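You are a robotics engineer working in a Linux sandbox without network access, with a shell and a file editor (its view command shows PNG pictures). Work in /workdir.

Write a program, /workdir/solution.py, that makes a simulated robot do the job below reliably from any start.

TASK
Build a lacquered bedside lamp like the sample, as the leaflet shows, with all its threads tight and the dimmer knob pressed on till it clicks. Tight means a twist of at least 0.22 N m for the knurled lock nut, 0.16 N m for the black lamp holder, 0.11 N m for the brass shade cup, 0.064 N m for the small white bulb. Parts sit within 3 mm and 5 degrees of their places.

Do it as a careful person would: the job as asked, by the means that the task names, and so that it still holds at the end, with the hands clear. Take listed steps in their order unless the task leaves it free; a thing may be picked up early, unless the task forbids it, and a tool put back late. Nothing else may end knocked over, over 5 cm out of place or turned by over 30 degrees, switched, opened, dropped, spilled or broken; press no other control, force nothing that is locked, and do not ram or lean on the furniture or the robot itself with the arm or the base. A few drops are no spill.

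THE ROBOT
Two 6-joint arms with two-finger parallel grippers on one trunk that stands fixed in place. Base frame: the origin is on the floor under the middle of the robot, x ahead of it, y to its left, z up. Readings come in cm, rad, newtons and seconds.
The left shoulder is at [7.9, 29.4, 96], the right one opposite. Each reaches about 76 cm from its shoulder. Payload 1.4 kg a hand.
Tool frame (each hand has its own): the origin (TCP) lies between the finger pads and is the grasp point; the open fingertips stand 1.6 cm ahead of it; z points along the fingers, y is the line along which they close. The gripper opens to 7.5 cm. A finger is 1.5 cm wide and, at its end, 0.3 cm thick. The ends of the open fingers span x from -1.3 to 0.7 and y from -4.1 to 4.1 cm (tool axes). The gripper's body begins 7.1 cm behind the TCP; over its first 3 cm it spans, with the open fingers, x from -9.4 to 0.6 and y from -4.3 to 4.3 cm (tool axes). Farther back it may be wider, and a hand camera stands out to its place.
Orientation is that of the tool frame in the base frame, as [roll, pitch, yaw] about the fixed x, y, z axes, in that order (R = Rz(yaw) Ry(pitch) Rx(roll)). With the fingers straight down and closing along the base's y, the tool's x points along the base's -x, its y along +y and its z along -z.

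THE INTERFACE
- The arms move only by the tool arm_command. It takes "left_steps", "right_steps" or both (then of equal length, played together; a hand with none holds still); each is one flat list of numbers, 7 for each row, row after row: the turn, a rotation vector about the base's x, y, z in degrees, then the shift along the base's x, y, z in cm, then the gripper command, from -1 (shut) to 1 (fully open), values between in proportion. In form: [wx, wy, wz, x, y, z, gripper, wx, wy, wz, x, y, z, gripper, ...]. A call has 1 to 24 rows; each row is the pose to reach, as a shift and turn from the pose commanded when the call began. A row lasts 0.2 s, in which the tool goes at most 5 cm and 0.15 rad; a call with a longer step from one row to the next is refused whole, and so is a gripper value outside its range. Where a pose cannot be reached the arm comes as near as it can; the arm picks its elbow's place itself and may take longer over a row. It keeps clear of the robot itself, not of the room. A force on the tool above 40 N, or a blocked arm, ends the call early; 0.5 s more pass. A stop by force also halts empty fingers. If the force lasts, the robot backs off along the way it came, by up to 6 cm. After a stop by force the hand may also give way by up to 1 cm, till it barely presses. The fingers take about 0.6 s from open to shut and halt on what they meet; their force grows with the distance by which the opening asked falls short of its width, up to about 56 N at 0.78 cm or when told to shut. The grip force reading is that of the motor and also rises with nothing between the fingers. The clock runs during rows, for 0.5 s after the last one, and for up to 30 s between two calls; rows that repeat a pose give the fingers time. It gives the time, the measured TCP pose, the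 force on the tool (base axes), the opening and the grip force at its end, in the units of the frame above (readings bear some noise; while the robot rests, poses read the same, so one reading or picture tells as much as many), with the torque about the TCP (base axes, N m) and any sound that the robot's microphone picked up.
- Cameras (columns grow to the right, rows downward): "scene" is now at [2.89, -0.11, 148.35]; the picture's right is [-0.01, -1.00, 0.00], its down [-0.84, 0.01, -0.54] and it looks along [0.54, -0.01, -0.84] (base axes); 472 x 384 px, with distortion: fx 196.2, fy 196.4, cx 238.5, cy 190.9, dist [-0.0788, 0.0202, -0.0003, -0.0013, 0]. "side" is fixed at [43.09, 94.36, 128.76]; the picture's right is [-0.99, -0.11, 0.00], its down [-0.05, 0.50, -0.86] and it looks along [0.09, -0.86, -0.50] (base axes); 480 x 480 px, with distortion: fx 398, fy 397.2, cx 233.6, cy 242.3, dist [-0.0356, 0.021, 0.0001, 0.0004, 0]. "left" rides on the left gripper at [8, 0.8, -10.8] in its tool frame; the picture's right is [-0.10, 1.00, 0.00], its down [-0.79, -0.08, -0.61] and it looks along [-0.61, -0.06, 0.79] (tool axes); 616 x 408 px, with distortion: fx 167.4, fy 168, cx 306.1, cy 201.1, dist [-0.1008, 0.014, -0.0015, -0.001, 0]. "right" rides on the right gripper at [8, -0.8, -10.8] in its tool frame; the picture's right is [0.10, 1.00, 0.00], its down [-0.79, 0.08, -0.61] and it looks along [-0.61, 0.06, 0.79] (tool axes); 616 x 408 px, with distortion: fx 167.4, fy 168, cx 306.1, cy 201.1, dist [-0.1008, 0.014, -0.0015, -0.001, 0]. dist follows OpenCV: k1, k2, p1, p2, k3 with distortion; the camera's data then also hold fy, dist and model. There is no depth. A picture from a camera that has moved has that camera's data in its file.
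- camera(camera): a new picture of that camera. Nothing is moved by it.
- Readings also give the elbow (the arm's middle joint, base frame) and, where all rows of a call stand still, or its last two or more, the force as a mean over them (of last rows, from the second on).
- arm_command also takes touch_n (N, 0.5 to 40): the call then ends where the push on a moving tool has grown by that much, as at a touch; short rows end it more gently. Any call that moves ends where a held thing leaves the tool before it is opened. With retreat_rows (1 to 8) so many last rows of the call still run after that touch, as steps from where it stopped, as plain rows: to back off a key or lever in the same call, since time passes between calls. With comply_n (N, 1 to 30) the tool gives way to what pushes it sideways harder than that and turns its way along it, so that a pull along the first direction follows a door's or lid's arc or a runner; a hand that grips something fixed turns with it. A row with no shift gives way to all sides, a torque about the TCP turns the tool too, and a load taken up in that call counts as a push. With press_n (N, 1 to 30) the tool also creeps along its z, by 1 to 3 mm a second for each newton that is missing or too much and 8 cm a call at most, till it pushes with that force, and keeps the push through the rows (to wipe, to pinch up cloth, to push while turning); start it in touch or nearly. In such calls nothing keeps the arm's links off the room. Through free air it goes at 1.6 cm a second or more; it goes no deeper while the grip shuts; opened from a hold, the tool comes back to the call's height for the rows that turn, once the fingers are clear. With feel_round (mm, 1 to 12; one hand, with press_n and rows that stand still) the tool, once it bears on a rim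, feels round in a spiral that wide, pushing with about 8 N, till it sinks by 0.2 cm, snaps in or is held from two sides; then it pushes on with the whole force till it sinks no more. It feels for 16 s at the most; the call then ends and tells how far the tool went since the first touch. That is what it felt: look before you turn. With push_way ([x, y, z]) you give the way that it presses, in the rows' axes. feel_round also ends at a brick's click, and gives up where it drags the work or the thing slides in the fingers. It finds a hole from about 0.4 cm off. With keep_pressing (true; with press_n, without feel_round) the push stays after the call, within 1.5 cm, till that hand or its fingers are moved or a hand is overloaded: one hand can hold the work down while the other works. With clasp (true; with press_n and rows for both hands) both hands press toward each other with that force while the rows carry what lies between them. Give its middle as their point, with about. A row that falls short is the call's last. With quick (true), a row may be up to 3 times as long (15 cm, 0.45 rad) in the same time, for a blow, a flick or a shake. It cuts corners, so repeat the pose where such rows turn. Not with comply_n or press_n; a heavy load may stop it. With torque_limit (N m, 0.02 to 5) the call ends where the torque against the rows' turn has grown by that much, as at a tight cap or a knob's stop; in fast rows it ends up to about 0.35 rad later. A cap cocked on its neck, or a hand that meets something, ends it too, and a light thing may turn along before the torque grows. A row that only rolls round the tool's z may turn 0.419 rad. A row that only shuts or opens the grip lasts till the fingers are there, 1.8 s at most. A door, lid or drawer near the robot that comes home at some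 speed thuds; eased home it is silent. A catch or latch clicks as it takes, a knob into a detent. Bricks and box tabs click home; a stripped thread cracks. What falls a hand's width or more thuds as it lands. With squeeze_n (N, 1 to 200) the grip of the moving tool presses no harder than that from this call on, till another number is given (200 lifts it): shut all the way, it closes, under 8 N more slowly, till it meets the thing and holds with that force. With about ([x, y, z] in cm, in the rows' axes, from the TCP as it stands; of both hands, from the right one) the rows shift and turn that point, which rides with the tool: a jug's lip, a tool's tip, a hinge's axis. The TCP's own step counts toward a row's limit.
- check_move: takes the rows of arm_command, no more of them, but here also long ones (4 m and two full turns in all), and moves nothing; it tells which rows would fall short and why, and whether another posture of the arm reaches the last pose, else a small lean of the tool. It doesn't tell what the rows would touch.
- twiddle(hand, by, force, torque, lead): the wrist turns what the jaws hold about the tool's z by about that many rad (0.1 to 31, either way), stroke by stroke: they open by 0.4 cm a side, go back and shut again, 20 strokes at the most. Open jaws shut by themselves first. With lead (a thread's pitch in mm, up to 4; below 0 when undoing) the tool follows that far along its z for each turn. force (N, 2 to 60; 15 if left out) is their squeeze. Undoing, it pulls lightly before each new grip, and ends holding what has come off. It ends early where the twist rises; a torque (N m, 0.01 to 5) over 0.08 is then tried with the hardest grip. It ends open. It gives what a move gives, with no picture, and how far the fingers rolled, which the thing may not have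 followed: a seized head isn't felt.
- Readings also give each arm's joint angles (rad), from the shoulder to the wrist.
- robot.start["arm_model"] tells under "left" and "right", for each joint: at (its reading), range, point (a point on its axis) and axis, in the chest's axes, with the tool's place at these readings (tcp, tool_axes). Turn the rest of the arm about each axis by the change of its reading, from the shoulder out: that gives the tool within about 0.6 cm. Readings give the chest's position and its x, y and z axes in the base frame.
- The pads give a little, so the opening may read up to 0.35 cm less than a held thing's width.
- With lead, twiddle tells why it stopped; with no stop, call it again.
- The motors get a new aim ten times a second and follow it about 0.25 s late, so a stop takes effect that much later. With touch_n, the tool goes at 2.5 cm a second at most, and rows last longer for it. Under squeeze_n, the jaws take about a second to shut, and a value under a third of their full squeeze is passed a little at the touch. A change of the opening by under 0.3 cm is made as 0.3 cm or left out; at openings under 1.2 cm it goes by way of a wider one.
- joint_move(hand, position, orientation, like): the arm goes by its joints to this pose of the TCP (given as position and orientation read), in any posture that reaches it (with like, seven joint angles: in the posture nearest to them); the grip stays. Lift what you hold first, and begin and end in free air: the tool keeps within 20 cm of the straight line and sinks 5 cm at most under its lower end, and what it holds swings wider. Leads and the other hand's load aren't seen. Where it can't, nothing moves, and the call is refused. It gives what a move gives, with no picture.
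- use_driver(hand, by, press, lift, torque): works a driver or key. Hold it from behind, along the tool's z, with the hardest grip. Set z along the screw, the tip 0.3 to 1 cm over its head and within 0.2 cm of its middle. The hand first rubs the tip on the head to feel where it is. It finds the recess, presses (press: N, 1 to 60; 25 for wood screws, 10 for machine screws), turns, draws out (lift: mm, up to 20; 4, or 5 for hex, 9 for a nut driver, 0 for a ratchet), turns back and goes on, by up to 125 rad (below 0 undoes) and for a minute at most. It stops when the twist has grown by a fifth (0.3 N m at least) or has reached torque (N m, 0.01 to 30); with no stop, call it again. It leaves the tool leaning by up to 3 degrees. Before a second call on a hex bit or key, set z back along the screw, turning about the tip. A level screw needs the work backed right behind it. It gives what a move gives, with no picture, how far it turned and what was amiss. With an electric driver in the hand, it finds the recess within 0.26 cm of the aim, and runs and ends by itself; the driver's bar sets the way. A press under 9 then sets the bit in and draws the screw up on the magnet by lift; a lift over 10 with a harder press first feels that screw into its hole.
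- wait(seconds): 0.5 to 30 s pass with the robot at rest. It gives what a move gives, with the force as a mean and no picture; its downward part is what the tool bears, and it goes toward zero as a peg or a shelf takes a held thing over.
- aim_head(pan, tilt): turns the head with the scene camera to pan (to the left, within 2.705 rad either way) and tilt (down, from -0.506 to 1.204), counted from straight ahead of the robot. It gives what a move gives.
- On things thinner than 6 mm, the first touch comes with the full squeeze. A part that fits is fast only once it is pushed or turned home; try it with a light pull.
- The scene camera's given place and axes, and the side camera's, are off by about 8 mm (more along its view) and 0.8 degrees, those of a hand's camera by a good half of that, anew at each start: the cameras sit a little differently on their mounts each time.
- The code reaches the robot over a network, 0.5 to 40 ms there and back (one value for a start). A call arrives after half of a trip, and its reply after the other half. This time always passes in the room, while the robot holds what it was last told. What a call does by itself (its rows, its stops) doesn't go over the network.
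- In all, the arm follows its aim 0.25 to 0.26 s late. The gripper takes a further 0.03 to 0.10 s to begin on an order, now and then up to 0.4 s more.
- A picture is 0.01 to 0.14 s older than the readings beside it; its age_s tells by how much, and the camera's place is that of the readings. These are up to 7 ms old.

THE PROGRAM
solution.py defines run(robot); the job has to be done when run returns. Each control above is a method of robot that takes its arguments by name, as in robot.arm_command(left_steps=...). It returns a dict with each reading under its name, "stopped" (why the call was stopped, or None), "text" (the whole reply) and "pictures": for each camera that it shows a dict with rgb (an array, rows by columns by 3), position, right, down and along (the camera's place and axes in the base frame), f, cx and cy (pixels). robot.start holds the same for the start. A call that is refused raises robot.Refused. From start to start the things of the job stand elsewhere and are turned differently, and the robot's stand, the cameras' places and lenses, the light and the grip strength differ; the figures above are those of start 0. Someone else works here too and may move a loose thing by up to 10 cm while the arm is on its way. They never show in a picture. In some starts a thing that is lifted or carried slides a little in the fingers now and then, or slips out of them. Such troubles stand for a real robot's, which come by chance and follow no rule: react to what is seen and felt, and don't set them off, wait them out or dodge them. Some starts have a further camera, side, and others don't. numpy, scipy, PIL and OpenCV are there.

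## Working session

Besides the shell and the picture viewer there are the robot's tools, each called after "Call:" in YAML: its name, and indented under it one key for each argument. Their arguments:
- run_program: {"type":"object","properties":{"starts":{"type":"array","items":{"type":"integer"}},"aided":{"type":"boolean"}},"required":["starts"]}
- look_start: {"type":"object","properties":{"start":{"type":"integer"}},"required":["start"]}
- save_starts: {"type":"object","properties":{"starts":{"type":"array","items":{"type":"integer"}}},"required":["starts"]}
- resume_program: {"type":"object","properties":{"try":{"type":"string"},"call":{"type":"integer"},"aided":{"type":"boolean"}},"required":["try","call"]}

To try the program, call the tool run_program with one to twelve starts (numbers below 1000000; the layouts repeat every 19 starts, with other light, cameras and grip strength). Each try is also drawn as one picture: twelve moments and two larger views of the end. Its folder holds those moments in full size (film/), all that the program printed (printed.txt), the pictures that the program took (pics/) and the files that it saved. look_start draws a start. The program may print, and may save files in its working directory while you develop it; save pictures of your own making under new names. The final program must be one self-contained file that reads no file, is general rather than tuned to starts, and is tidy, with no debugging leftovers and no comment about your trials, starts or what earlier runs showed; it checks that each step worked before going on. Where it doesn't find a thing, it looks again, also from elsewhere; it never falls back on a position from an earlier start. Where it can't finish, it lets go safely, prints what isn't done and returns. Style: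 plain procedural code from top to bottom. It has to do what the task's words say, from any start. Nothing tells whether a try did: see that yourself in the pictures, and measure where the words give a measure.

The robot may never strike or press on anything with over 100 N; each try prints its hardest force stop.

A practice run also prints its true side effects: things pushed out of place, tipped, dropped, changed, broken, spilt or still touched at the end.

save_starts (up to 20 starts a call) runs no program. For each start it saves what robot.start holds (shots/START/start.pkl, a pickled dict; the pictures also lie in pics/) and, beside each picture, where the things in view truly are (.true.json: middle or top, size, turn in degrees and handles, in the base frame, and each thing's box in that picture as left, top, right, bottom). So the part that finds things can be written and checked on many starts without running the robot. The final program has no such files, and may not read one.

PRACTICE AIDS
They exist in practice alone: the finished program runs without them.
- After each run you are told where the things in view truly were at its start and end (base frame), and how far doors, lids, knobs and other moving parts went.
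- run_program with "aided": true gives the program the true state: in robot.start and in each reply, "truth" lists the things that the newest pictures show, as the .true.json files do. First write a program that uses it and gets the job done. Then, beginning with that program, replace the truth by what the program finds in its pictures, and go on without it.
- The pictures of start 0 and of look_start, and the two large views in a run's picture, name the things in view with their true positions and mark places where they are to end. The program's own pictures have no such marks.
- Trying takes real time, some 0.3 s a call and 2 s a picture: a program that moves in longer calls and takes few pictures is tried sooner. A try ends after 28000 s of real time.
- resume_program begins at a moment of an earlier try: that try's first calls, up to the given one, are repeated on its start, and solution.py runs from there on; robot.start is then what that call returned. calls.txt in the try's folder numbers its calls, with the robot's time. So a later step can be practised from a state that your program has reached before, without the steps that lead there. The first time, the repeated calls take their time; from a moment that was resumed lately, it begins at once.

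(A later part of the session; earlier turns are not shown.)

```bash
cd /workdir && cat src/30_vision.py
```

```text
# ---------------------------------------------------------------- pictures

GRID = np.stack(np.meshgrid(np.arange(15, 85, 0.25), np.arange(-65, 70, 0.25), [TABLE], indexing="ij"), -1)[:, :, 0]
HUES = {"red": (335, 378), "yellow": (18, 70), "green": (95, 185), "blue": (195, 270)}


def camera_frame(data):
    return frame(data["position"], Rotation.from_matrix(np.array([data["right"], data["down"], data["along"]]).T).as_matrix())


def place_camera(picture):
    """Sets the picture's camera frame and tool frames from the present belief."""
    name = picture["camera"]
    picture["tools"] = {hand: true_tool(hand, picture[hand]) for hand in HANDS}
    carrier, motion = picture["tools"].get(name, (np.eye(4), 0))
    picture["pose"] = carrier @ nudged(picture["mount"], name + " mount")
    picture["motion"] = motion + twists(name + " mount", picture["pose"][:3, 3], carrier[:3, :3])


def project(picture, points):
    """Pixel places of points; far outside the picture for those beside or behind the camera."""
    local = (points - picture["pose"][:3, 3]) @ picture["pose"][:3, :3]
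    ahead = local[..., 2] > 0.25 * np.linalg.norm(local, axis=-1)
    x, y = (np.where(ahead, local[..., k] / np.maximum(local[..., 2], 1e-6), 4.0) for k in (0, 1))
    k1, k2, p1, p2, k3 = picture["dist"]
    r2 = x * x + y * y
    gain = 1 + r2 * (k1 + r2 * (k2 + r2 * k3))
    return np.stack([picture["f"] * (x * gain + 2 * p1 * x * y + p2 * (r2 + 2 * x * x)) + picture["cx"],
                     picture["fy"] * (y * gain + 2 * p2 * x * y + p1 * (r2 + 2 * y * y)) + picture["cy"]], -1)


def sample(image, pixels):
    pixels = np.atleast_3d(pixels.T).T.astype(np.float32) if pixels.ndim == 2 else pixels.astype(np.float32)
    return cv2.remap(image, pixels[..., 0], pixels[..., 1], cv2.INTER_LINEAR)


def free_view(picture):
    """Mask of the pixels that the robot itself does not cover."""
    mask = np.zeros(picture["rgb"].shape[:2], np.uint8)
    mask[3:-3, 3:-3] = 1
    for hand in HANDS:
        state, own = picture[hand], hand == picture["camera"]
        tool = picture["tools"][hand][0]
        pieces = [apply(tool, piece) for piece in fingers(state["width"]) + ([BODY[0] - 1.5 * UP, BODY[1]] if own else BODY)]
        if not own:
            pieces += links(chain(hand, state["motor"])[2])
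        for k, piece in enumerate(pieces):
            pixels = project(picture, piece)
            pixels = pixels[np.abs(pixels).max(1) < 1500]
            if len(pixels):
                hull = cv2.convexHull(pixels.round().astype(np.int32))
                cv2.fillConvexPoly(mask, hull, 0)
                cv2.polylines(mask, [hull], True, 0, 2 + own if k < 4 and STATE["calibrated"] else 17)
    return mask


def links(points):
    """The upper arm, the forearm and the wrist as convex pieces."""
    joint = 3.6 * np.array([[x, y, z] for x in (-1, 1) for y in (-1, 1) for z in (-1, 1)])
    return [np.vstack([points[k] + joint, points[k + 1] + joint]) for k in range(1, 5)]


def develop(data, camera):
    """Makes a picture ready for use, with its colours as shares of the table's colour."""
    picture = dict(data, camera=camera, mount=camera_frame(data), **{hand: posture(hand) for hand in HANDS})
    if camera in HANDS:
        picture["mount"] = np.linalg.inv(chain(camera, ARM[camera]["motor"])[0]) @ picture["mount"]
    place_camera(picture)
    picture["free"] = free_view(picture)
    colours = picture["rgb"].astype(np.float32)
    pixels = project(picture, GRID[70:200:4, 90:450:4].reshape(-1, 3))
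    bare = (sample(picture["free"], pixels)[0] > 0) & ~covered(pixels, [line for _, line in known_outlines(picture)], 3.0)
    seen = sample(colours, pixels)[0][bare]
    if len(seen) > 100:
        ARM.get(camera, STATE)["white"] = np.median(seen[seen.min(1) >= np.percentile(seen.min(1), 30)], axis=0) + 1
    picture["colours"] = colours / ARM.get(camera, STATE)["white"]
    return picture


def colour_masks(colours):
    """Which of the colours, given as shares of the table's, are those of the parts and of the bare table."""
    hue, strength, light = cv2.split(cv2.cvtColor(colours, cv2.COLOR_RGB2HSV))
    coloured = (strength > 0.3) & (strength * light > 0.07)
    masks = {name: coloured & ((hue - low) % 360 < high - low) for name, (low, high) in HUES.items()}
    masks["black"] = (light < 0.45) & (strength * light < 0.12)
    masks["table"] = (light > 0.6) & (strength < 0.16)
    return masks


def seen_from_above(picture, points, lines):
    """The pixel places of points, and which of them the picture shows steeply enough, past the robot and those outlines."""
    free = picture["free"].copy()
    for _, pixels, _ in lines:
        cv2.fillConvexPoly(free, pixels.round().astype(np.int32), 0)
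    pixels, sight = project(picture, points), picture["pose"][:3, 3] - points
    return pixels, (sample(free, pixels) > 0) & (sight[..., 2] > 0.42 * np.linalg.norm(sight, axis=-1))


def top_view(pictures, height):
    """The table as seen from above at that height over it: the pictures' median, past the robot and the known things."""
    grid, layers = GRID + height * UP, []
    for picture in pictures:
        pixels, valid = seen_from_above(picture, grid, [line for _, line in known_outlines(picture)])
        colours = sample(picture["colours"], pixels)
        bare = cv2.erode((colour_masks(colours)["table"] & valid).astype(np.float32), np.ones((5, 5)))[..., None]
        colours *= (cv2.blur(bare, (41, 41))[..., None] + 0.001) / (cv2.blur(colours * bare, (41, 41)) + 0.001)
        layers.append(np.where(valid[..., None], colours, np.inf))
    layers = np.sort(layers, axis=0)
    count = np.isfinite(layers).sum(0, keepdims=True)
    median = sum(np.take_along_axis(layers, np.maximum(count - k, 0) // 2, 0)[0] for k in (0, 1)) / 2
    return np.where(count[0] > 0, median, 1).astype(np.float32), count[0, ..., 0] > 0


def find_spots(pictures, height=0.9):
    """Patches of one colour that stand free on the table: their colour, middle and radius."""
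    colours, valid = top_view(pictures, height)
    masks = colour_masks(colours)
    masks["white"] = masks["table"] & (cv2.GaussianBlur(colours.min(2), (0, 0), 1.0) > 1.06)
    masks["any"] = ~masks["table"]
    spots = []
    for colour in ("red", "yellow", "green", "blue", "black", "white", "any"):
        mask = cv2.morphologyEx(masks[colour].astype(np.uint8), cv2.MORPH_CLOSE, np.ones((3, 3)))
        for contour in cv2.findContours(mask, cv2.RETR_LIST, cv2.CHAIN_APPROX_SIMPLE)[0]:
            hull = cv2.convexHull(contour)
            moments = cv2.moments(hull)
            radius = 0.25 * np.sqrt(moments["m00"] / np.pi)
            if not 0.6 < radius < 9 or cv2.arcLength(hull, True) * 0.25 > 9.5 * radius or cv2.contourArea(contour, True) > 0:
                continue
            middle = np.array([moments["m10"], moments["m01"]]) / moments["m00"]
            rays = hull[:, 0] - middle
            ring = middle + rays * (1 + 4 / np.linalg.norm(rays, axis=1, keepdims=True))
            if sample(masks["table"].astype(np.uint8), ring).mean() > 0.5:
                spots.append(dict(colour=colour, radius=radius, whole=sample(valid.astype(np.uint8), ring).mean() > 0.85,
                                  point=GRID[0, 0] + [0.25 * middle[1], 0.25 * middle[0], height]))
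    return spots


# ---------------------------------------------------------------- fitting the belief to the pictures

def improve(prior, jacobian, residual):
    """One Gauss-Newton step of the belief, from a prior given as mean and inverse covariance."""
    mean, information = prior
    BELIEF["cov"] = np.linalg.inv(information + jacobian.T @ jacobian)
    BELIEF["mean"] = BELIEF["mean"] + BELIEF["cov"] @ (information @ (mean - BELIEF["mean"]) - jacobian.T @ residual)


def align(pictures):
    """Brings the hand cameras' pictures into rough agreement with the first picture by their patches of colour."""
    prior = BELIEF["mean"].copy(), np.linalg.inv(BELIEF["cov"])
    spots = [[spot for spot in find_spots([picture]) if spot["whole"] and spot["colour"] not in ("white", "any")]
             for picture in pictures]
    sights = [np.array([np.linalg.solve(picture["pose"], np.r_[spot["point"], 1])[:3] for spot in found]).reshape(-1, 3)
              for picture, found in zip(pictures, spots)]
    for scale in (4, 3, 2, 1.5, 1, 0.7, 0.5, 0.5):
        seen = []
        for picture, sight in zip(pictures, sights):
            place_camera(picture)
            rays = sight @ picture["pose"][:3, :3].T
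            rays /= rays[:, 2:]
            points = picture["pose"][:3, 3] + rays * (TABLE + 0.9 - picture["pose"][2, 3])
            shifts = picture["motion"][:3] - np.cross(points[:, None], picture["motion"][3:].T).transpose(0, 2, 1)
            seen.append((points[:, :2], (shifts - rays[..., None] * shifts[:, 2:])[:, :2]))
        rows, residuals = [], []
        for found, (points, shifts) in zip(spots[1:], seen[1:]):
            for spot, point, shift in zip(found, points, shifts):
                alike = np.array([each["colour"] == spot["colour"] and 0.6 < spot["radius"] / each["radius"] < 1.7
                                  for each in spots[0]])
                gaps = np.linalg.norm(point - seen[0][0], axis=1) + 100 * ~alike
                k = gaps.argmin()
                weight = 2 / (1 + (gaps[k] / scale) ** 2)
                rows.append(weight * (shift - seen[0][1][k]))
                residuals.append(weight * (point - seen[0][0][k]))
        improve(prior, np.vstack(rows), np.concatenate(residuals))
    for picture in pictures:
        place_camera(picture)


def outline(picture, cloud):
    """Points along the outline of a convex piece, with their pixel places and outward normals; None if out of view."""
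    pixels = project(picture, cloud)
    if np.abs(pixels).max() > 1500:
        return None
    corners = cv2.convexHull(pixels.astype(np.float32), returnPoints=False)[:, 0]
    corners = np.r_[corners, corners[0]]
    sides = np.diff(pixels[corners], axis=0)
    along = np.r_[0, np.cumsum(np.linalg.norm(sides, axis=1))]
    stops = (np.arange(36) + 0.5) / 36 * along[-1]
    side = np.searchsorted(along, stops) - 1
    share = ((stops - along[side]) / np.diff(along)[side])[:, None]
    points = cloud[corners[side]] * (1 - share) + cloud[corners[side + 1]] * share
    normals = sides[side][:, ::-1] * [1, -1] / np.diff(along)[side, None]
    return points, project(picture, points), normals


def find_edges(picture, pixels, normals, span):
    """How far along each normal the nearest strong edge lies, and its contrast."""
    steps = np.arange(-span - 1.5, span + 1.51, 0.25)
    places = (pixels[:, None] + normals[:, None] * steps[:, None]).astype(np.float32)
    colours = cv2.remap(picture["colours"], places[..., 0], places[..., 1], cv2.INTER_CUBIC)
    contrast, outside, steps = np.linalg.norm(colours[:, 6:] - colours[:, :-6], axis=2), colours[:, 6:], steps[3:-3]
    greyness = np.clip(1.6 - 2.5 * np.ptp(outside, axis=2) / (outside.max(2) + 0.05), 0.15, 1)
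    best = (contrast * greyness * np.exp(-0.5 * (steps / span) ** 2))[:, 3:-3].argmax(1) + 3
    row = np.arange(len(pixels))
    for _ in range(3):
        best = np.clip(best - 1 + contrast[row[:, None], best[:, None] + [-1, 0, 1]].argmax(1), 2, len(steps) - 3)
    before, peak, after = (contrast[row, best + k] for k in (-2, 0, 2))
    return steps[best] + np.clip(0.25 * (before - after) / np.minimum(before - 2 * peak + after, -1e-6), -0.5, 0.5), peak


def covered(pixels, lines, margin):
    """Which pixel places lie inside any of the outlines, or within the margin of one."""
    inside = np.zeros(len(pixels), bool)
    for _, places, normals in lines:
        inside |= (pixels @ normals.T - (places * normals).sum(1)).max(1) < margin
    return inside


def measure(picture, line, usable, span):
    """Compares an outline with the picture: the gaps in pixels, their contrast, and how a twist of the thing moves them."""
    points, pixels, normals = (part[usable] for part in line)
    gaps, contrast = find_edges(picture, pixels, normals, span)
    slopes = ((project(picture, points[:, None] + 0.01 * np.eye(3)) - pixels[:, None]) * normals[:, None]).sum(2) / 0.01
    return -gaps, contrast, np.c_[slopes, np.cross(points, slopes)]


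def outlines(picture, kind, pose):
    return [outline(picture, apply(pose, cloud)) for cloud in clouds(kind)]


def compare(picture, kind, lines, others, span):
    """Measures what can be seen of a thing's outline past the robot and the other things."""
    results = []
    for line in lines if kind in ("holder", "bulb") else lines[:1]:
        if line is not None:
            usable = sample(picture["free"], line[1])[0] > 0
            usable &= ~covered(line[1], others, 2.0) & ~covered(line[1], [o for o in lines if o and o is not line], 1.0)
            if usable.sum() > 5:
                results.append(measure(picture, line, usable, span))
    return [np.concatenate(part) for part in zip(*results)]


def trust(gaps, contrast, span):
    return np.clip(contrast / 0.2 - 0.2, 0, 1) / (1 + (gaps / (0.3 * span)) ** 2)


def adjust(pictures, spans=(3, 2, 1.5), prior=None):
    """Fits the belief to the outlines of the things in the pictures."""
    prior = prior or (BELIEF["mean"].copy(), np.linalg.inv(BELIEF["cov"]))
    things = placed_things()
    for span in spans:
        rows, residuals = [np.zeros((0, len(prior[0])))], [np.zeros(0)]
        for picture in pictures:
            place_camera(picture)
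            poses = [room_pose(thing, picture["tools"]) for thing in things]
            lines = [outlines(picture, thing["kind"], pose) for thing, (pose, _) in zip(things, poses)]
            picture["match"] = {}
            for thing, (_, motion), own in zip(things, poses, lines):
                others = [line for group in lines if group is not own for line in group if line]
                result = compare(picture, thing["kind"], own, others, span)
                if not result or (thing["kind"], thing["on"]) == ("bulb", "table"):
                    continue
                gaps, contrast, slopes = result
                weights = trust(gaps, contrast, span)
                picture["match"][thing["name"]] = weights.mean(), len(gaps)
                picture.setdefault("gaps", {})[thing["name"]] = gaps, contrast  #D
                if weights.mean() > 0.3 * (span < 2.5):
                    block = np.c_[slopes @ (motion - picture["motion"]), gaps]
                    block -= 0.6 * weights @ block / (weights.sum() + 1)
                    block *= np.sqrt(weights)[:, None] / (0.3 if thing["kind"] == "base" else 0.7)
                    rows.append(block[:, :-1])
                    residuals.append(block[:, -1])
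        improve(prior, np.vstack(rows), np.concatenate(residuals))
    for picture in pictures:
        place_camera(picture)


def colour_share(pictures, colour, points):
    """The share of these points that show the colour, wherever the pictures show them. Glare counts half."""
< truncated lines 281-303 >
...g in this frame cannot be made out."""
    cloud, eye = apply(pose, clouds(kind)[0]), picture["pose"][:3, 3]
    distance, lowest = np.linalg.norm(cloud.mean(0) - eye), cloud[:, 2].min()
    return [line for colour, line in picture["known"] if colour == KINDS[kind][0]
            or line[0][:, 2].max() > lowest + 0.5 and np.linalg.norm(line[0] - eye, axis=1).min() < distance]


def fit_outline(pictures, kind, pose, freedom, spans=(5, 3, 2, 1.5)):
    """Shifts and turns a frame, as the columns of freedom allow, till a thing of that kind fits the pictures.

    Gives how well it fits then, and the frame."""
    others = [hiding(picture, kind, pose) for picture in pictures]
    for span in spans:
        results = [compare(picture, kind, outlines(picture, kind, pose), lines, span) for picture, lines in zip(pictures, others)]
        if not any(results):
            return 0.0, pose
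        gaps, contrast, slopes = (np.concatenate(part) for part in zip(*filter(None, results)))
        weights = trust(gaps, contrast, span)
        if weights.mean() < 0.12:
            return 0.0, pose
        slopes = np.c_[slopes[:, :3], slopes[:, 3:] - np.cross(pose[:3, 3], slopes[:, :3])] @ freedom
        step = -freedom @ np.linalg.solve(slopes.T @ (slopes * weights[:, None]) + np.eye(6), slopes.T @ (weights * gaps))
        pose = frame(pose[:3, 3] + step[:3], turn(step[3:]) @ pose[:3, :3])
    return weights.sum() / (len(weights) + 15) * min(1, 0.2 + 1.5 * shows_colour(pictures, kind, pose)), pose


def best_of(fits):
    return max(fits, key=lambda fit: fit[0], default=(0.0, None))


def try_kind(pictures, kind, point):
    """Fits an upright thing on the table near a point. The sample differs from the bare base by its shade."""
    score, pose = fit_outline(pictures, kind, frame([*point[:2], TABLE]), np.diag([1.0, 1, 0, 0, 0, 0]))
    if kind in ("base", "sample") and score > 0 and not STATE["calibrated"]:
        shaded = colour_share(pictures, "yellow", apply(pose, np.linspace(21 * UP, 27 * UP, 10))) > 0.35
        score *= shaded == (kind == "sample")
    return score, pose


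def follow_up(pictures, thing, sigma):
    """Looks round about a thing's believed place, in case it has moved by about sigma. Gives its new frame, or None."""
    kind, carrier, pose = thing["kind"], carrier_of(thing)[0], room_pose(thing)[0]
    freedom = np.kron(np.eye(2), carrier[:3, :3]) * sigma
    for picture in pictures:
        picture["known"] = known_outlines(picture, thing)
    doubtful = thing.get("fallen") and thing["on"] in HANDS and len(pictures) > 1 and kind not in EITHER_WAY_UP
    near = fit_outline(pictures, kind, pose, 0.2 * freedom, (3, 2, 1.5))
    far = best_of(fit_outline(pictures, kind, start, freedom, (span, span, 5, 3, 2, 1.5))
                  for start in [pose] + [upside_down(kind, pose)] * bool(doubtful) for span in (6, 12))
    log("    follow", thing["name"], near[0], far[0], (np.linalg.inv(pose) @ far[1])[:3, 2:].T.ravel(), level=2)  #D
    if far[0] > max(near[0] + (0.16 if thing["on"] == "base" else 0.08), 0.25):
        log("  MOVED", thing["name"], near[0], far[0], far[1][:3, 3] - pose[:3, 3], far[1][:3, 2], level=0)  #D
        return np.linalg.inv(carrier) @ far[1]
    return None


def colour_votes(pictures, colour, layer):
    """For each point of a level layer, the share of the pictures that show a colour there which no known thing accounts for."""
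    votes, count = np.zeros(layer.shape[:2], np.float32), 0.7
    for picture in pictures:
        pixels, valid = seen_from_above(picture, layer, [
            line for own_colour, line in picture["known"] if own_colour == colour or line[0][:, 2].max() > layer[0, 0, 2]])
        masks = colour_masks(sample(picture["colours"], pixels))
        glossy_black = ~np.any([masks[name] for name in ("table", *HUES)], axis=0)
        votes += valid & (glossy_black if colour == "black" else masks[colour])
        count = count + valid
    return votes / count


def coloured_places(pictures, kind):
    """The points over the table, the likeliest first, round which a kind's colour shows that was not there at first."""
    grid, size, scores = GRID[::2, ::2] + np.array([0.6, 1.5, 3.0, 4.0])[:, None, None, None] * UP, radius_of(kind), []
    for layer in grid:
        now, before = (colour_votes(each, KINDS[kind][0], layer) for each in (pictures, STATE["first pictures"]))
        new = np.maximum(now - cv2.dilate(before, np.ones((3, 3))), 0) ** 2
        scores.append(cv2.GaussianBlur(new, (0, 0), size) - 0.6 * cv2.GaussianBlur(new, (0, 0), 4 * size))
    scores, places = np.array(scores), []
    while scores.max() > 0.04 and len(places) < 4:
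        places.append(grid[np.unravel_index(scores.argmax(), scores.shape)])
        scores[np.linalg.norm((grid - places[-1])[..., :2], axis=-1) < 1.5 * size + 1] = 0
    return places


def resting_pose(kind, point, tilt, heading, floor=TABLE):
    """The frame of a thing that lies on a floor with its middle over a point and its axis tilted toward a heading."""
    pose = frame(rotation=Rotation.from_euler("ZY", [heading, tilt], degrees=True).as_matrix())
    points = apply(pose, np.vstack(clouds(kind)))
    pose[:3, 3] = np.r_[point[:2] - 0.5 * height_of(kind) * pose[:2, 2], floor - points[:, 2].min()]
    return pose


def find_fallen(pictures, thing):
    """Looks for a thing in any way that it may have come to rest: upright, upside down, on its side, or on or against another."""
    kind, fits = thing["kind"], []
    for picture in pictures:
        picture["known"] = known_outlines(picture)
    flat, free = np.array([1, 1, 0, 0, 0, 0]), np.array([1, 1, 0.5, 0.15, 0.15, 0.15])
    for point in coloured_places(pictures, kind):
        views = [picture for picture in pictures if sample(picture["free"], project(picture, point + CIRCLE[::8])).all()]
        views = sorted(views, key=lambda picture: np.linalg.norm(picture["pose"][:3, 3] - point))[:8]
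        floor = max(TABLE, point[2] - height_of(kind) / 2)
        starts = [(resting_pose(kind, point, tilt, 0), flat, 0.03 * (tilt > 0)) for tilt in (0, 180)]
        starts += [(resting_pose(kind, point, tilt, 0, floor), free, 0.08 + 0.03 * (tilt > 0)) for tilt in (0, 180)]
        starts += [(resting_pose(kind, point, tilt, heading), free, 0.1) for tilt in (35, 90, 140) for heading in range(0, 360, 45)]
        for pose, freedom, doubt in starts:
            score, pose = fit_outline(views, kind, pose, np.diag(freedom), (7, 5, 4, 3, 2, 1.5))
            if points_of(thing, pose)[:, 2].min() > TABLE - 0.35:
                fits.append((score - doubt, pose, 0.3 * freedom))
    STATE["fits"] = fits  #D
    score, *found = best_of(fits)
    log("  fallen", thing["name"], score, found[0] is not None and (found[0][:3, 3], found[0][:3, 2]), level=0)  #D
    if score > 0.3:
        put(thing, *found)
        thing["fallen"] = True


def table_top(pictures):
    """Mask of the table in a view from above. It begins at the first row that is nearly all bare; the floor may be as grey."""
    colours, valid = top_view(pictures, 0)
    bare = colour_masks(colours)["table"] & valid
    bare[:np.argmax(bare[:, 100:400].mean(1) > 0.8)] = False
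    bare = cv2.erode(bare.astype(np.uint8), np.ones((11, 11)))
    largest = max(cv2.findContours(bare, cv2.RETR_EXTERNAL, cv2.CHAIN_APPROX_SIMPLE)[0], key=cv2.contourArea)
    return cv2.fillConvexPoly(np.zeros_like(bare), cv2.convexHull(largest), 1) > 0


def find_bulb(pictures, near=None):
    """The frame of the lying bulb, or None. It is bluer than the table and its shadow, and its cap is darker than its glass."""
    colours, valid = top_view(pictures, 1.3)
    colours[~STATE["table top"]] = 1
    light = colours.mean(2).clip(0.5, 1.3)
    blue = ((colours[..., 2] - colours[..., :2].mean(2)) / light).clip(-0.02, 0.07)
    odd = (np.ptp(colours, axis=2) > 0.2).astype(np.float32) + 0.3 * ~valid
    region = STATE["table top"] & (near is None or np.linalg.norm(GRID[..., :2] - near[:2], axis=2) < 5.5)
    offsets, best = np.moveaxis(np.mgrid[-20:21, -20:21] * 0.25, 0, -1), (0.0, None)
    for heading in np.radians(np.arange(0, 360, 4)):
        along, across = offsets @ [np.cos(heading), np.sin(heading)], offsets @ [-np.sin(heading), np.cos(heading)]
        size = np.hypot(along / 2.0, across / 1.25)
        glass, cap = np.clip(5 - 5 * size, 0, 1), np.clip(2.8 - 4 * np.maximum(abs(along - 2.85), abs(across)), 0, 1)
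        ring = ((size > 1.15) & (size < 1.9) | (np.hypot(along - 2.85, across) < 1.8)) & (np.hypot(along - 2.7, across) > 1.1) & (size > 1.15)
        glass, cap, ring = (part / part.sum() for part in (glass, cap, ring))
        score = sum(np.tanh(cv2.filter2D(image, -1, kernel) / scale) for image, kernel, scale in (
            (blue, glass - ring, 0.06), (blue, cap - ring, 0.08), (light, glass - ring, 0.4), (light, glass - cap, 0.5)))
        score = region * (score - 2 * cv2.filter2D(odd, -1, glass + ring))
        cell = np.unravel_index(score.argmax(), score.shape)
        if score[cell] > best[0]:
            weights = np.exp(30 * (score - score[cell]))
            best = score[cell], lying_bulb((GRID * weights[..., None]).sum((0, 1)) / weights.sum(), heading)
    STATE["bulb score"] = best[0]  #D
    return best[1] if best[0] > 0.9 else None


def find_pin(pictures):
    """The frame of the knob's pin on the lamp's base, or None. It is less red than the base beside it, and not as bright as glare."""
    headings = np.arange(80, 280, 0.5)
    points = np.array([[on_lamp(height, 4.7 * level_way(heading)) for heading in headings] for height in (2.7, 2.85, 3.0)])
    scores = np.zeros(len(headings) - 40)
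    for picture in pictures:
        pixels = project(picture, points)
        colours, free = sample(picture["colours"], pixels).mean(0), sample(picture["free"], pixels).all(0)
        red, green, _ = ((colours[:-40] + colours[40:]) / 2 - colours[20:-20]).T
        scores += np.clip(np.minimum(red - green, red + 0.1), -0.03, 0.15) * (free[:-40] & free[40:])
    weights = np.maximum(scores - 0.7 * scores.max(), 0) * (np.abs(np.arange(len(scores)) - scores.argmax()) < 16)
    STATE["pin scores"] = scores  #D
    log("  pin", scores.max(), len(pictures), headings[20:-20] @ weights / (weights.sum() + 1e-9))  #D
    return frame(4.7 * level_way(headings[20:-20] @ weights / weights.sum()) + 2.5 * UP) if scores.max() > 0.17 else None


def search(pictures, wanted):
    """Looks in the pictures for the wanted upright things, and places those that it finds."""
    kinds, fits, sites = sorted({thing["kind"] for thing in wanted}), [], []
    spots = [spot for spot in find_spots(pictures)
             if all(np.linalg.norm(spot["point"][:2] - each[:2]) > 1 for each in STATE["clutter"])]
    for picture in pictures:
        picture["known"] = known_outlines(picture)
    for kind in kinds:
        for spot in spots + (find_spots(pictures, 3.9) + find_spots(pictures, 7) if kind == "shade" else []):
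            views = [p for p in pictures if p["pose"][2, 3] - TABLE > 0.35 * np.linalg.norm(p["pose"][:3, 3] - spot["point"])]
            glaring = spot["colour"] == "white" and kind in ("disc", "spacer", "nut", "cup")
            if (spot["colour"] in (KINDS[kind][0], "any") or glaring) and 0.5 < spot["radius"] / radius_of(kind) < 2:
                fits.append((*try_kind(views, kind, spot["point"]), kind))
    for score, pose, kind in sorted(fits, key=lambda fit: -fit[0]):
        gaps = [np.linalg.norm(site["place"] - pose[:3, 3]) for site in sites]
        near = [(gap, site) for gap, site in zip(gaps, sites) if gap < site["radius"] + 0.7 * radius_of(kind)]
        if not near:
            sites.append({"place": pose[:3, 3], "radius": radius_of(kind), kind: (score, pose)})
        elif near[0][0] < 1.5:
            near[0][1].setdefault(kind, (score, pose))
    STATE["sites"] = sites if len(wanted) > 10 else STATE.get("sites")  #D
    scores = np.array([[site.get(thing["kind"], [0])[0] for site in sites] for thing in wanted]).reshape(len(wanted), -1)
    for row, column in zip(*linear_sum_assignment(scores, maximize=True)):
        if scores[row, column] > 0.25:
            put(wanted[row], sites[column][wanted[row]["kind"]][1], [0.5, 0.5, 0, 0, 0, 0])


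def missing_things():
    return [thing for thing in THINGS if thing["anchor"] is None and thing["kind"] != "bulb"]


def fit_of(pictures, thing):
    """How well a thing's outline fitted the pictures when the belief was last adjusted to them."""
    matches = np.array([picture["match"].get(thing["name"], (0, 0)) for picture in pictures])
    return matches[:, 0] @ matches[:, 1] / (matches[:, 1].sum() + 5)


def first_sight(pictures):
    """Finds all things, and with them the errors of the arms and cameras."""
    THINGS[:] = [dict(name=f"{kind} {k}", kind=kind, level=level, anchor=None, on="table", tried=[])
                 for k, (kind, level) in enumerate(PARTS + [("base", 0), ("sample", 0)])]
    start = dict(BELIEF)
    align(pictures)
    for _ in range(2):
        for thing in THINGS:
            lose(thing)
        for _ in range(2):
            if missing_things():
                search(pictures, missing_things())
        size = len(start["mean"])
        mean, cov = BELIEF["mean"].copy(), BELIEF["cov"].copy()
        mean[:size], cov[:size, :size] = start["mean"], start["cov"]
        adjust(pictures, (4, 3, 2, 1.5), (mean, np.linalg.inv(cov)))
    STATE["table top"] = table_top(pictures)
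    place_bulb(pictures)
    known = obstacles()
    STATE["clutter"] = [[*spot["point"][:2], spot["radius"], TABLE + 2.3, TABLE] for spot in find_spots(pictures)
                        if spot["colour"] != "white" and room_around(spot["point"], known) > 1.5]
    for picture in pictures:
        picture["known"] = known_outlines(picture)
    STATE.update({"calibrated": True, "first pictures": pictures})


def place_bulb(pictures):
    bulb = first("bulb")
    if bulb["on"] == "table":
        lose(bulb)
        pose = find_bulb(pictures)
        if pose is not None:
            put(bulb, pose, [0] * 6)


def second_sight(pictures):
    """Finds out which things on the table are no longer where they were, and where they are now."""
    before = [(thing, pose_of(thing)) for thing in placed_things() if thing["on"] == "table" and thing["kind"] != "bulb"]
    for thing, _ in before:
        loosen(thing["name"], [0.1, 0.1, 0, 0, 0, 0])
    adjust(pictures)
    for thing, _ in before:
        if fit_of(pictures, thing) < 0.3:
            log("  gone", thing["name"], fit_of(pictures, thing), level=0)  #D
            lose(thing)
    for thing in missing_things()[::-1]:
        if thing["level"]:
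            find_fallen(pictures, thing)
        if thing["anchor"] is None:
            search(pictures, [thing])
    for thing, pose in before:
        if thing["anchor"] is None:
            put(thing, pose, [0.3, 0.3, 0, 0, 0, 0])
    adjust(pictures)
    place_bulb(pictures)
```

```bash
cd /workdir && cat dev/m5.py && cat dev/dbg.py | head -120
```

```text
full_run = run
def run(robot):
    robot = wrap(robot); DEV['save'] = True; DEV['level'] = 0; DEV['probe'] = bool(robot.start.get('truth'))
    try: full_run(robot)
    finally:
        log('end', STATE['reply']['t'], 'real', round(time.time() - DEV['t0']), level=0); dump()


import pickle, time, glob, os
np.set_printoptions(precision=2, suppress=True, linewidth=220)
LOG = []
DEV = dict(calls=0, level=1, shots=0, t0=time.time(), full=open('full.txt', 'w'))
def log(*a, level=1):
    a = [tuple(round(float(y), 2) if isinstance(y, (float, np.floating)) else y for y in x) if isinstance(x, tuple) else round(float(x), 2) if isinstance(x, (float, np.floating)) else x for x in a]
    print(DEV['calls'], *a, file=DEV['full'], flush=True)
    if level <= DEV['level']: print(*a)
def wrap(robot):
    class W:
        start = robot.start
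        Refused = robot.Refused
        def __getattr__(self, name):
            def f(**kw):
                r = getattr(robot, name)(**kw)
                DEV['calls'] += 1
                if r.get('truth'): DEV['truth'] = r['truth']
                LOG.append((DEV['calls'], name, kw, {k: v for k, v in r.items() if k not in ('pictures', 'text')}, {h: ARM[h]['command'] for h in ARM}))
                extra = [l for l in r['text'].split('\n') if l and not l.startswith(('left_', 'right_', 'chest', 'head', 't:', 'taken', 'stops so far', 'left joints', 'right joints'))]
                if extra: log('   >>', DEV['calls'], name, extra)
                return r
            return f
    return W()
def overlay(p, scale=2):
    im = cv2.resize((p['colours']*190).clip(0,255).astype(np.uint8), None, fx=scale, fy=scale, interpolation=cv2.INTER_CUBIC)
    ls = [l for t in placed_things() for l in outlines(p, t['kind'], room_pose(t, p['tools'])[0])]
    if p['camera'] in HANDS: ls += [outline(p, apply(p['tools'][p['camera']][0], f)) for f in fingers(p[p['camera']]['width'])]
    for l in ls:
        if l:
            for u in l[1]: cv2.circle(im, tuple(((u+.5)*scale-.5).round().astype(int).tolist()), int(scale>2), (0,255,255), -1)
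    return im[::-1, ::-1] if p['camera'] in HANDS else im
def keep_pictures(shown, pictures=None):
    pictures = pictures or shown; DEV["last"] = shown[-1]
    for p in shown:
        cv2.imwrite(f"o{DEV['calls']:04d}{p['camera'][0]}.jpg", overlay(p)[:, :, ::-1], [cv2.IMWRITE_JPEG_QUALITY, 90])
    if DEV.get('save'):
        pickle.dump(([{k: v for k, v in p.items() if k not in ('colours', 'known', 'gaps')} for p in pictures], ARM, BELIEF, THINGS, {k: v for k, v in STATE.items() if k not in ('robot', 'sites', 'first pictures', 'fits')}), open(f"p{DEV['calls']:04d}.pkl", 'wb'))
def checkpoint(tag):
    log('== checkpoint', tag, 'call', DEV['calls'], 't', STATE['reply']['t'], 'real', round(time.time() - DEV['t0']))
    pickle.dump((ARM, BELIEF, THINGS, {k: v for k, v in STATE.items() if k not in ('robot', 'sites', 'first pictures', 'fits')}), open(f"ck{DEV['calls']}.pkl", 'wb'))
def restore(robot, run, call):
    a, b, t, s = pickle.load(open(f'/workdir/runs/{run}/ck{call}.pkl', 'rb'))
    ARM.update(a); BELIEF.update(b); THINGS[:] = t; STATE.update(s); STATE['robot'] = robot; DEV['calls'] = call
def dump():
    pickle.dump(LOG, open('log.pkl', 'wb'))
def true(word):
    T = DEV.get('truth') or []
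    T = T['things'] if isinstance(T, dict) else T
    return [{k: v for k, v in t.items() if k not in ('name', 'box', 'size')} for t in T if word in t['name']]
HALF={'nut':0.43,'holder':1.7,'cup':0.7,'bulb':2.8,'shade':3.9,'crown':1.05,'knob':0.55}
def probe(thing):
    if not DEV.get('probe') or thing['kind'] not in RIMS: return ''
    STATE['robot'].camera(camera='scene')
    return [(t['centre'], t['yaw'], t['tilt']) for t in true('amber' if thing['kind']=='shade' else thing['kind'].split()[-1])]
def base_turn():
    return [t['yaw'] for t in true('cone')] if DEV.get('probe') else ''
```

```bash
cd /workdir && grep -n "TROUBLE" runs/036_start215/full.txt | head -20; n=$(grep -n "cannot reach along" runs/036_start215/full.txt | head -1 | cut -d: -f1); sed -n "$((n-30)),$((n+12))p" runs/036_start215/full.txt | cut -c1-220
```

```text
523:752 TROUBLE shade 14 1295.5 the right arm cannot reach along its way
524:755 TROUBLE shade 14 1301.6 the right arm cannot reach along its way
525:757 TROUBLE shade 14 1303.3 the right arm cannot reach along its way
526:759 TROUBLE shade 14 1305.0 the right arm cannot reach along its way
527:760 TROUBLE shade 14 1305.9 the right arm cannot reach along its way
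528:761 TROUBLE shade 14 1306.8 the right arm cannot reach along its way
529:762 TROUBLE shade 14 1307.8 the right arm cannot reach along its way
530:763 TROUBLE shade 14 1308.8 the right arm cannot reach along its way
732     follow shade 14 0.25 0.25 [-0.03 -0.    1.    0.11  0.   -0.  ]
732     follow base 17 0.42 0.43 [ 0.   -0.    1.   -0.02  0.04 -0.  ]
732   over (0.37, 6) (0.55, 35) (0.33, 21) None [-0.05 -0.24  0.13 -0.   -0.01  0.  ] [41.33  2.92] 3.11 [-0.04  0.07]
732    absent [np.float64(0.8), np.float64(0.4666666666666667)]
733     watch 18 35 2.98
736     follow shade 14 0.29 0.32 [-0.02 -0.    1.    0.13  0.    0.02]
736     follow base 17 0.44 0.45 [-0.   -0.    1.   -0.02  0.06 -0.  ]
736   over (0.25, 8) (0.58, 35) (0.52, 23) None [-0.02 -0.23  0.15 -0.   -0.01  0.  ] [41.33  2.9 ] 3.12 [-0.03  0.08]
736    absent [np.float64(0.6363636363636364), np.float64(0.5333333333333333)]
737     watch 18 35 2.54
740     follow shade 14 0.28 0.26 [-0.01  0.    1.    0.13  0.    0.01]
740     follow base 17 0.61 0.6 [ 0.   -0.    1.   -0.01  0.03 -0.  ]
740   over (0.3, 9) (0.85, 35) (0.56, 23) None [-0.05 -0.24  0.17 -0.   -0.01  0.  ] [41.33  2.95] 3.81 [-0.01  0.11]
740    absent [np.float64(0.5833333333333334), np.float64(0.5294117647058824)]
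741     watch 18 35 2.2
744     follow shade 14 0.32 0.31 [-0.03  0.    1.    0.05  0.    0.05]
744     follow base 17 0.46 0.47 [-0.   -0.    1.   -0.    0.03  0.  ]
744   over (0.44, 10) (0.64, 35) (0.51, 22) None [-0.11 -0.24  0.16 -0.   -0.01  0.  ] [41.33  2.93] 3.55 [-0.    0.11]
744    absent [np.float64(0.5833333333333334), np.float64(0.5294117647058824)]
745     watch 18 35 2.06
748     follow shade 14 0.33 0.34 [-0.01  0.    1.    0.   -0.    0.01]
748     follow base 17 0.55 0.55 [ 0.    0.    1.   -0.02  0.02 -0.  ]
748   over (0.51, 10) (0.79, 35) (0.52, 23) None [-0.09 -0.21  0.17 -0.   -0.01 -0.  ] [41.33  2.96] 3.76 [0.01 0.12]
748    absent [np.float64(0.5833333333333334), np.float64(0.5294117647058824)]
749   sunk [-1.2   4.39 -1.2 ] 37.58 
750   sunk [-1.85  4.14 -0.64] 32.57 
750   sunk [-1.85  4.14 -0.64] 32.57 
751   sunk [-2.11  4.02 -0.35] 28.99 
751   sunk [-2.11  4.02 -0.35] 28.99 
752   pulled 1.81
752 TROUBLE shade 14 1295.5 the right arm cannot reach along its way
755 TROUBLE shade 14 1301.6 the right arm cannot reach along its way
757 TROUBLE shade 14 1303.3 the right arm cannot reach along its way
759 TROUBLE shade 14 1305.0 the right arm cannot reach along its way
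760 TROUBLE shade 14 1305.9 the right arm cannot reach along its way
761 TROUBLE shade 14 1306.8 the right arm cannot reach along its way
762 TROUBLE shade 14 1307.8 the right arm cannot reach along its way
763 TROUBLE shade 14 1308.8 the right arm cannot reach along its way
763 end 1308.8 real 1472
```

```bash
cd /workdir && python3 dev/t_sunk.py 036 2>&1 | tail -40; python3 dev/t_sunk.py 035 2>&1 | tail -30; ls shots | head -50
```

```text
        036_start211 right 1 [array([-0.04, -0.07,  0.89])] [array([-0.04, -0.07, -0.09])]
        036_start213 right 1 [array([-0.31,  0.04,  0.22]), array([-0.05, -0.01,  1.02])] [array([-0.05, -0.02,  0.05])]
        036_start215 right 15 [array([ 0.96, -4.11, -0.85]), array([ 0.97, -4.12, -0.86]), array([ 0.97, -4.12, -0.86]), array([ 0.98, -4.12, -0.84])] []
        036_start217 right 1 [array([0.03, 0.01, 0.2 ]), array([-0.05, -0.08,  0.94])] [array([-0.05, -0.06, -0.02])]
        036_start221 right 1 [array([-0.01,  0.02,  0.96])] [array([-0.  ,  0.01, -0.01])]
        036_start224 left 1 [array([0.04, 0.02, 0.97])] [array([ 0.07,  0.02, -0.02])]
        036_start227 right 1 [array([ 0.  , -0.  ,  0.88])] [array([-0.05, -0.01, -0.04])]
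        036_start243 left 1 [array([-0.01,  0.02,  0.91])] [array([-0.01,  0.03, -0.01])]
        036_start262 left 1 [array([-0.09,  0.01,  1.04])] [array([-0.07, -0.01,  0.04])]
        036_start281 left 1 [array([0.  , 0.04, 0.91])] [array([-0.  ,  0.08, -0.05])]
crown 11 overs [ 0 11] sunks [ 0 11]
     first outward/across/depth mean [0.08 0.   0.69] sd [0.07 0.04 0.05]
     last outward/across/depth mean [0.08 0.   0.69] sd [0.07 0.04 0.05]
     rest outward/across/depth mean [ 0.13 -0.01  0.02] sd [0.1  0.07 0.05]
        036_start209 right 1 [array([-0.01, -0.03,  0.69])] [array([-0.01,  0.06, -0.04])]
        036_start210 right 1 [array([ 0.09, -0.03,  0.74])] [array([ 0.02, -0.04,  0.03])]
        036_start211 right 1 [array([0.1 , 0.02, 0.68])] [array([0.19, 0.05, 0.03])]
        036_start213 right 1 [array([-0.04,  0.01,  0.76])] [array([-0.02, -0.04,  0.11])]
        036_start217 left 1 [array([ 0.11, -0.02,  0.68])] [array([ 0.18, -0.07,  0.05])]
        036_start221 right 1 [array([0.03, 0.02, 0.57])] [array([ 0.06, -0.03, -0.08])]
        036_start224 left 1 [array([0.21, 0.03, 0.74])] [array([ 0.32, -0.01,  0.05])]
        036_start227 right 1 [array([ 0.06, -0.03,  0.67])] [array([ 0.06, -0.05, -0.01])]
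        036_start243 left 1 [array([ 0.1 , -0.01,  0.69])] [array([0.19, 0.05, 0.07])]
        036_start262 left 1 [array([ 0.13, -0.04,  0.63])] [array([ 0.19, -0.12, -0.02])]
        036_start281 left 1 [array([0.05, 0.08, 0.7 ])] [array([ 0.21,  0.12, -0.01])]
knob 11 overs [0 5 4 0 0 2] sunks [0 7 0 0 0 0 2 0 0 0 0 0 0 0 0 0 0 0 0 0 0 2]
     first outward/across/depth mean [ 0.04 -0.02  0.25] sd [0.13 0.03 0.3 ]
     last outward/across/depth mean [-0.08 -0.01  0.45] sd [0.04 0.04 0.08]
     rest outward/across/depth mean [-3.92  1.91  0.01] sd [0.89 1.63 0.04]
        036_start209 left 5 [array([ 0.27,  0.04, -0.19]), array([ 0.37,  0.04, -0.17]), array([ 0.37,  0.04, -0.17]), array([ 0.45,  0.09, -0.18])] 
        036_start210 right 5 [array([ 0.14, -0.05, -0.17]), array([ 0.31, -0.06, -0.18]), array([ 0.31, -0.06, -0.18]), array([ 0.31, -0.06, -0.18])] 
        036_start211 right 1 [array([-0.1 , -0.06,  0.37])] 
        036_start213 right 1 [array([-0.11, -0.06,  0.54])] 
        036_start217 left 2 [array([-0.03, -0.02,  0.34])] 
        036_start221 right 2 [array([ 0.17,  0.02, -0.07]), array([ 0.33, -0.05, -0.08]), array([ 0.33, -0.05, -0.08]), array([ 0.35, -0.05, -0.07])] 
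        036_start224 left 1 [array([-0.1 , -0.01,  0.46])] 
        036_start227 left 2 [array([-0.  , -0.01,  0.53])] 
        036_start243 left 2 [array([ 0.22,  0.01, -0.07]), array([ 0.3 ,  0.01, -0.09]), array([ 0.3 ,  0.01, -0.09]), array([ 0.47,  0.  , -0.09])] 
        036_start262 left 1 [array([-0.01, -0.  ,  0.49])] 
        036_start281 left 1 [array([-0.05, -0.04,  0.56])] 
     first outward/across/depth mean [ 0.17 -0.01  0.73] sd [0.07 0.04 0.07]
     last outward/across/depth mean [ 0.17 -0.01  0.73] sd [0.07 0.04 0.07]
     rest outward/across/depth mean [ 0.18 -0.01  0.1 ] sd [0.11 0.07 0.06]
        035_start190 right 1 [array([ 0.05, -0.03,  0.73])] [array([ 0.03, -0.03,  0.07])]
        035_start191 right 1 [array([ 0.11, -0.1 ,  0.74])] [array([ 0.13, -0.07,  0.11])]
        035_start192 right 1 [array([ 0.16, -0.03,  0.74])] [array([ 0.24, -0.02,  0.04])]
        035_start193 right 1 [array([0.22, 0.02, 0.56])] [array([ 0.17, -0.07,  0.  ])]
        035_start194 right 1 [array([ 0.33, -0.01,  0.81])] [array([ 0.39, -0.02,  0.18])]
        035_start196 right 1 [array([0.18, 0.02, 0.75])] [array([ 0.05, -0.05,  0.14])]
        035_start198 left 1 [array([0.23, 0.06, 0.84])] [array([0.33, 0.12, 0.21])]
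        035_start201 right 1 [array([ 0.08, -0.04,  0.67])] [array([ 0.1 , -0.12,  0.1 ])]
        035_start202 right 1 [array([ 0.21, -0.02,  0.73])] [array([0.32, 0.04, 0.09])]
        035_start203 right 1 [array([0.13, 0.  , 0.71])] [array([0.13, 0.04, 0.04])]
        035_start205 left 1 [array([ 0.21, -0.01,  0.79])] [array([0.22, 0.  , 0.15])]
        035_start208 right 1 [array([0.14, 0.04, 0.75])] [array([0.11, 0.08, 0.09])]
knob 11 overs [ 0 11] sunks [0 3 5 2 0 1]
     first outward/across/depth mean [-0.15 -0.02  0.11] sd [0.08 0.04 0.13]
     last outward/across/depth mean [-0.09 -0.02  0.37] sd [0.07 0.03 0.12]
     rest outward/across/depth mean [-3.92  0.88  0.05] sd [0.43 2.52 0.05]
        035_start190 left 1 [array([-0.01, -0.05,  0.28])] 
        035_start191 right 1 [array([-0.15, -0.03,  0.35])] 
        035_start192 right 1 [array([-0.18, -0.09,  0.12]), array([-0.16, -0.09,  0.26])] 
        035_start193 left 1 [array([-0.24, -0.02, -0.02]), array([-0.14, -0.04,  0.34])] 
        035_start194 right 1 [array([-0.26, -0.  ,  0.02]), array([-0.17, -0.03,  0.33])] 
        035_start196 left 1 [array([-0.03, -0.08, -0.  ]), array([-0.04, -0.01,  0.31])] 
        035_start198 right 1 [array([-0.16,  0.02,  0.15]), array([-0.18,  0.01,  0.29])] 
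        035_start201 left 1 [array([-0.22,  0.  , -0.07]), array([-0.1 ,  0.01, -0.07]), array([-0.1 ,  0.01, -0.07]), array([-0.04,  0.  ,  0.15])] 
        035_start202 right 1 [array([-0.15,  0.03, -0.  ]), array([0.01, 0.03, 0.17]), array([0.01, 0.03, 0.57])] 
        035_start203 left 1 [array([-0.06,  0.01,  0.24])] 
        035_start208 right 1 [array([-0.15, -0.05,  0.16]), array([-0.16, -0.  ,  0.2 ]), array([-0.15, -0.02,  0.54])] 
0
1
10
11
12
13
14
15
16
17
18
2
3
4
5
6
7
8
9
```

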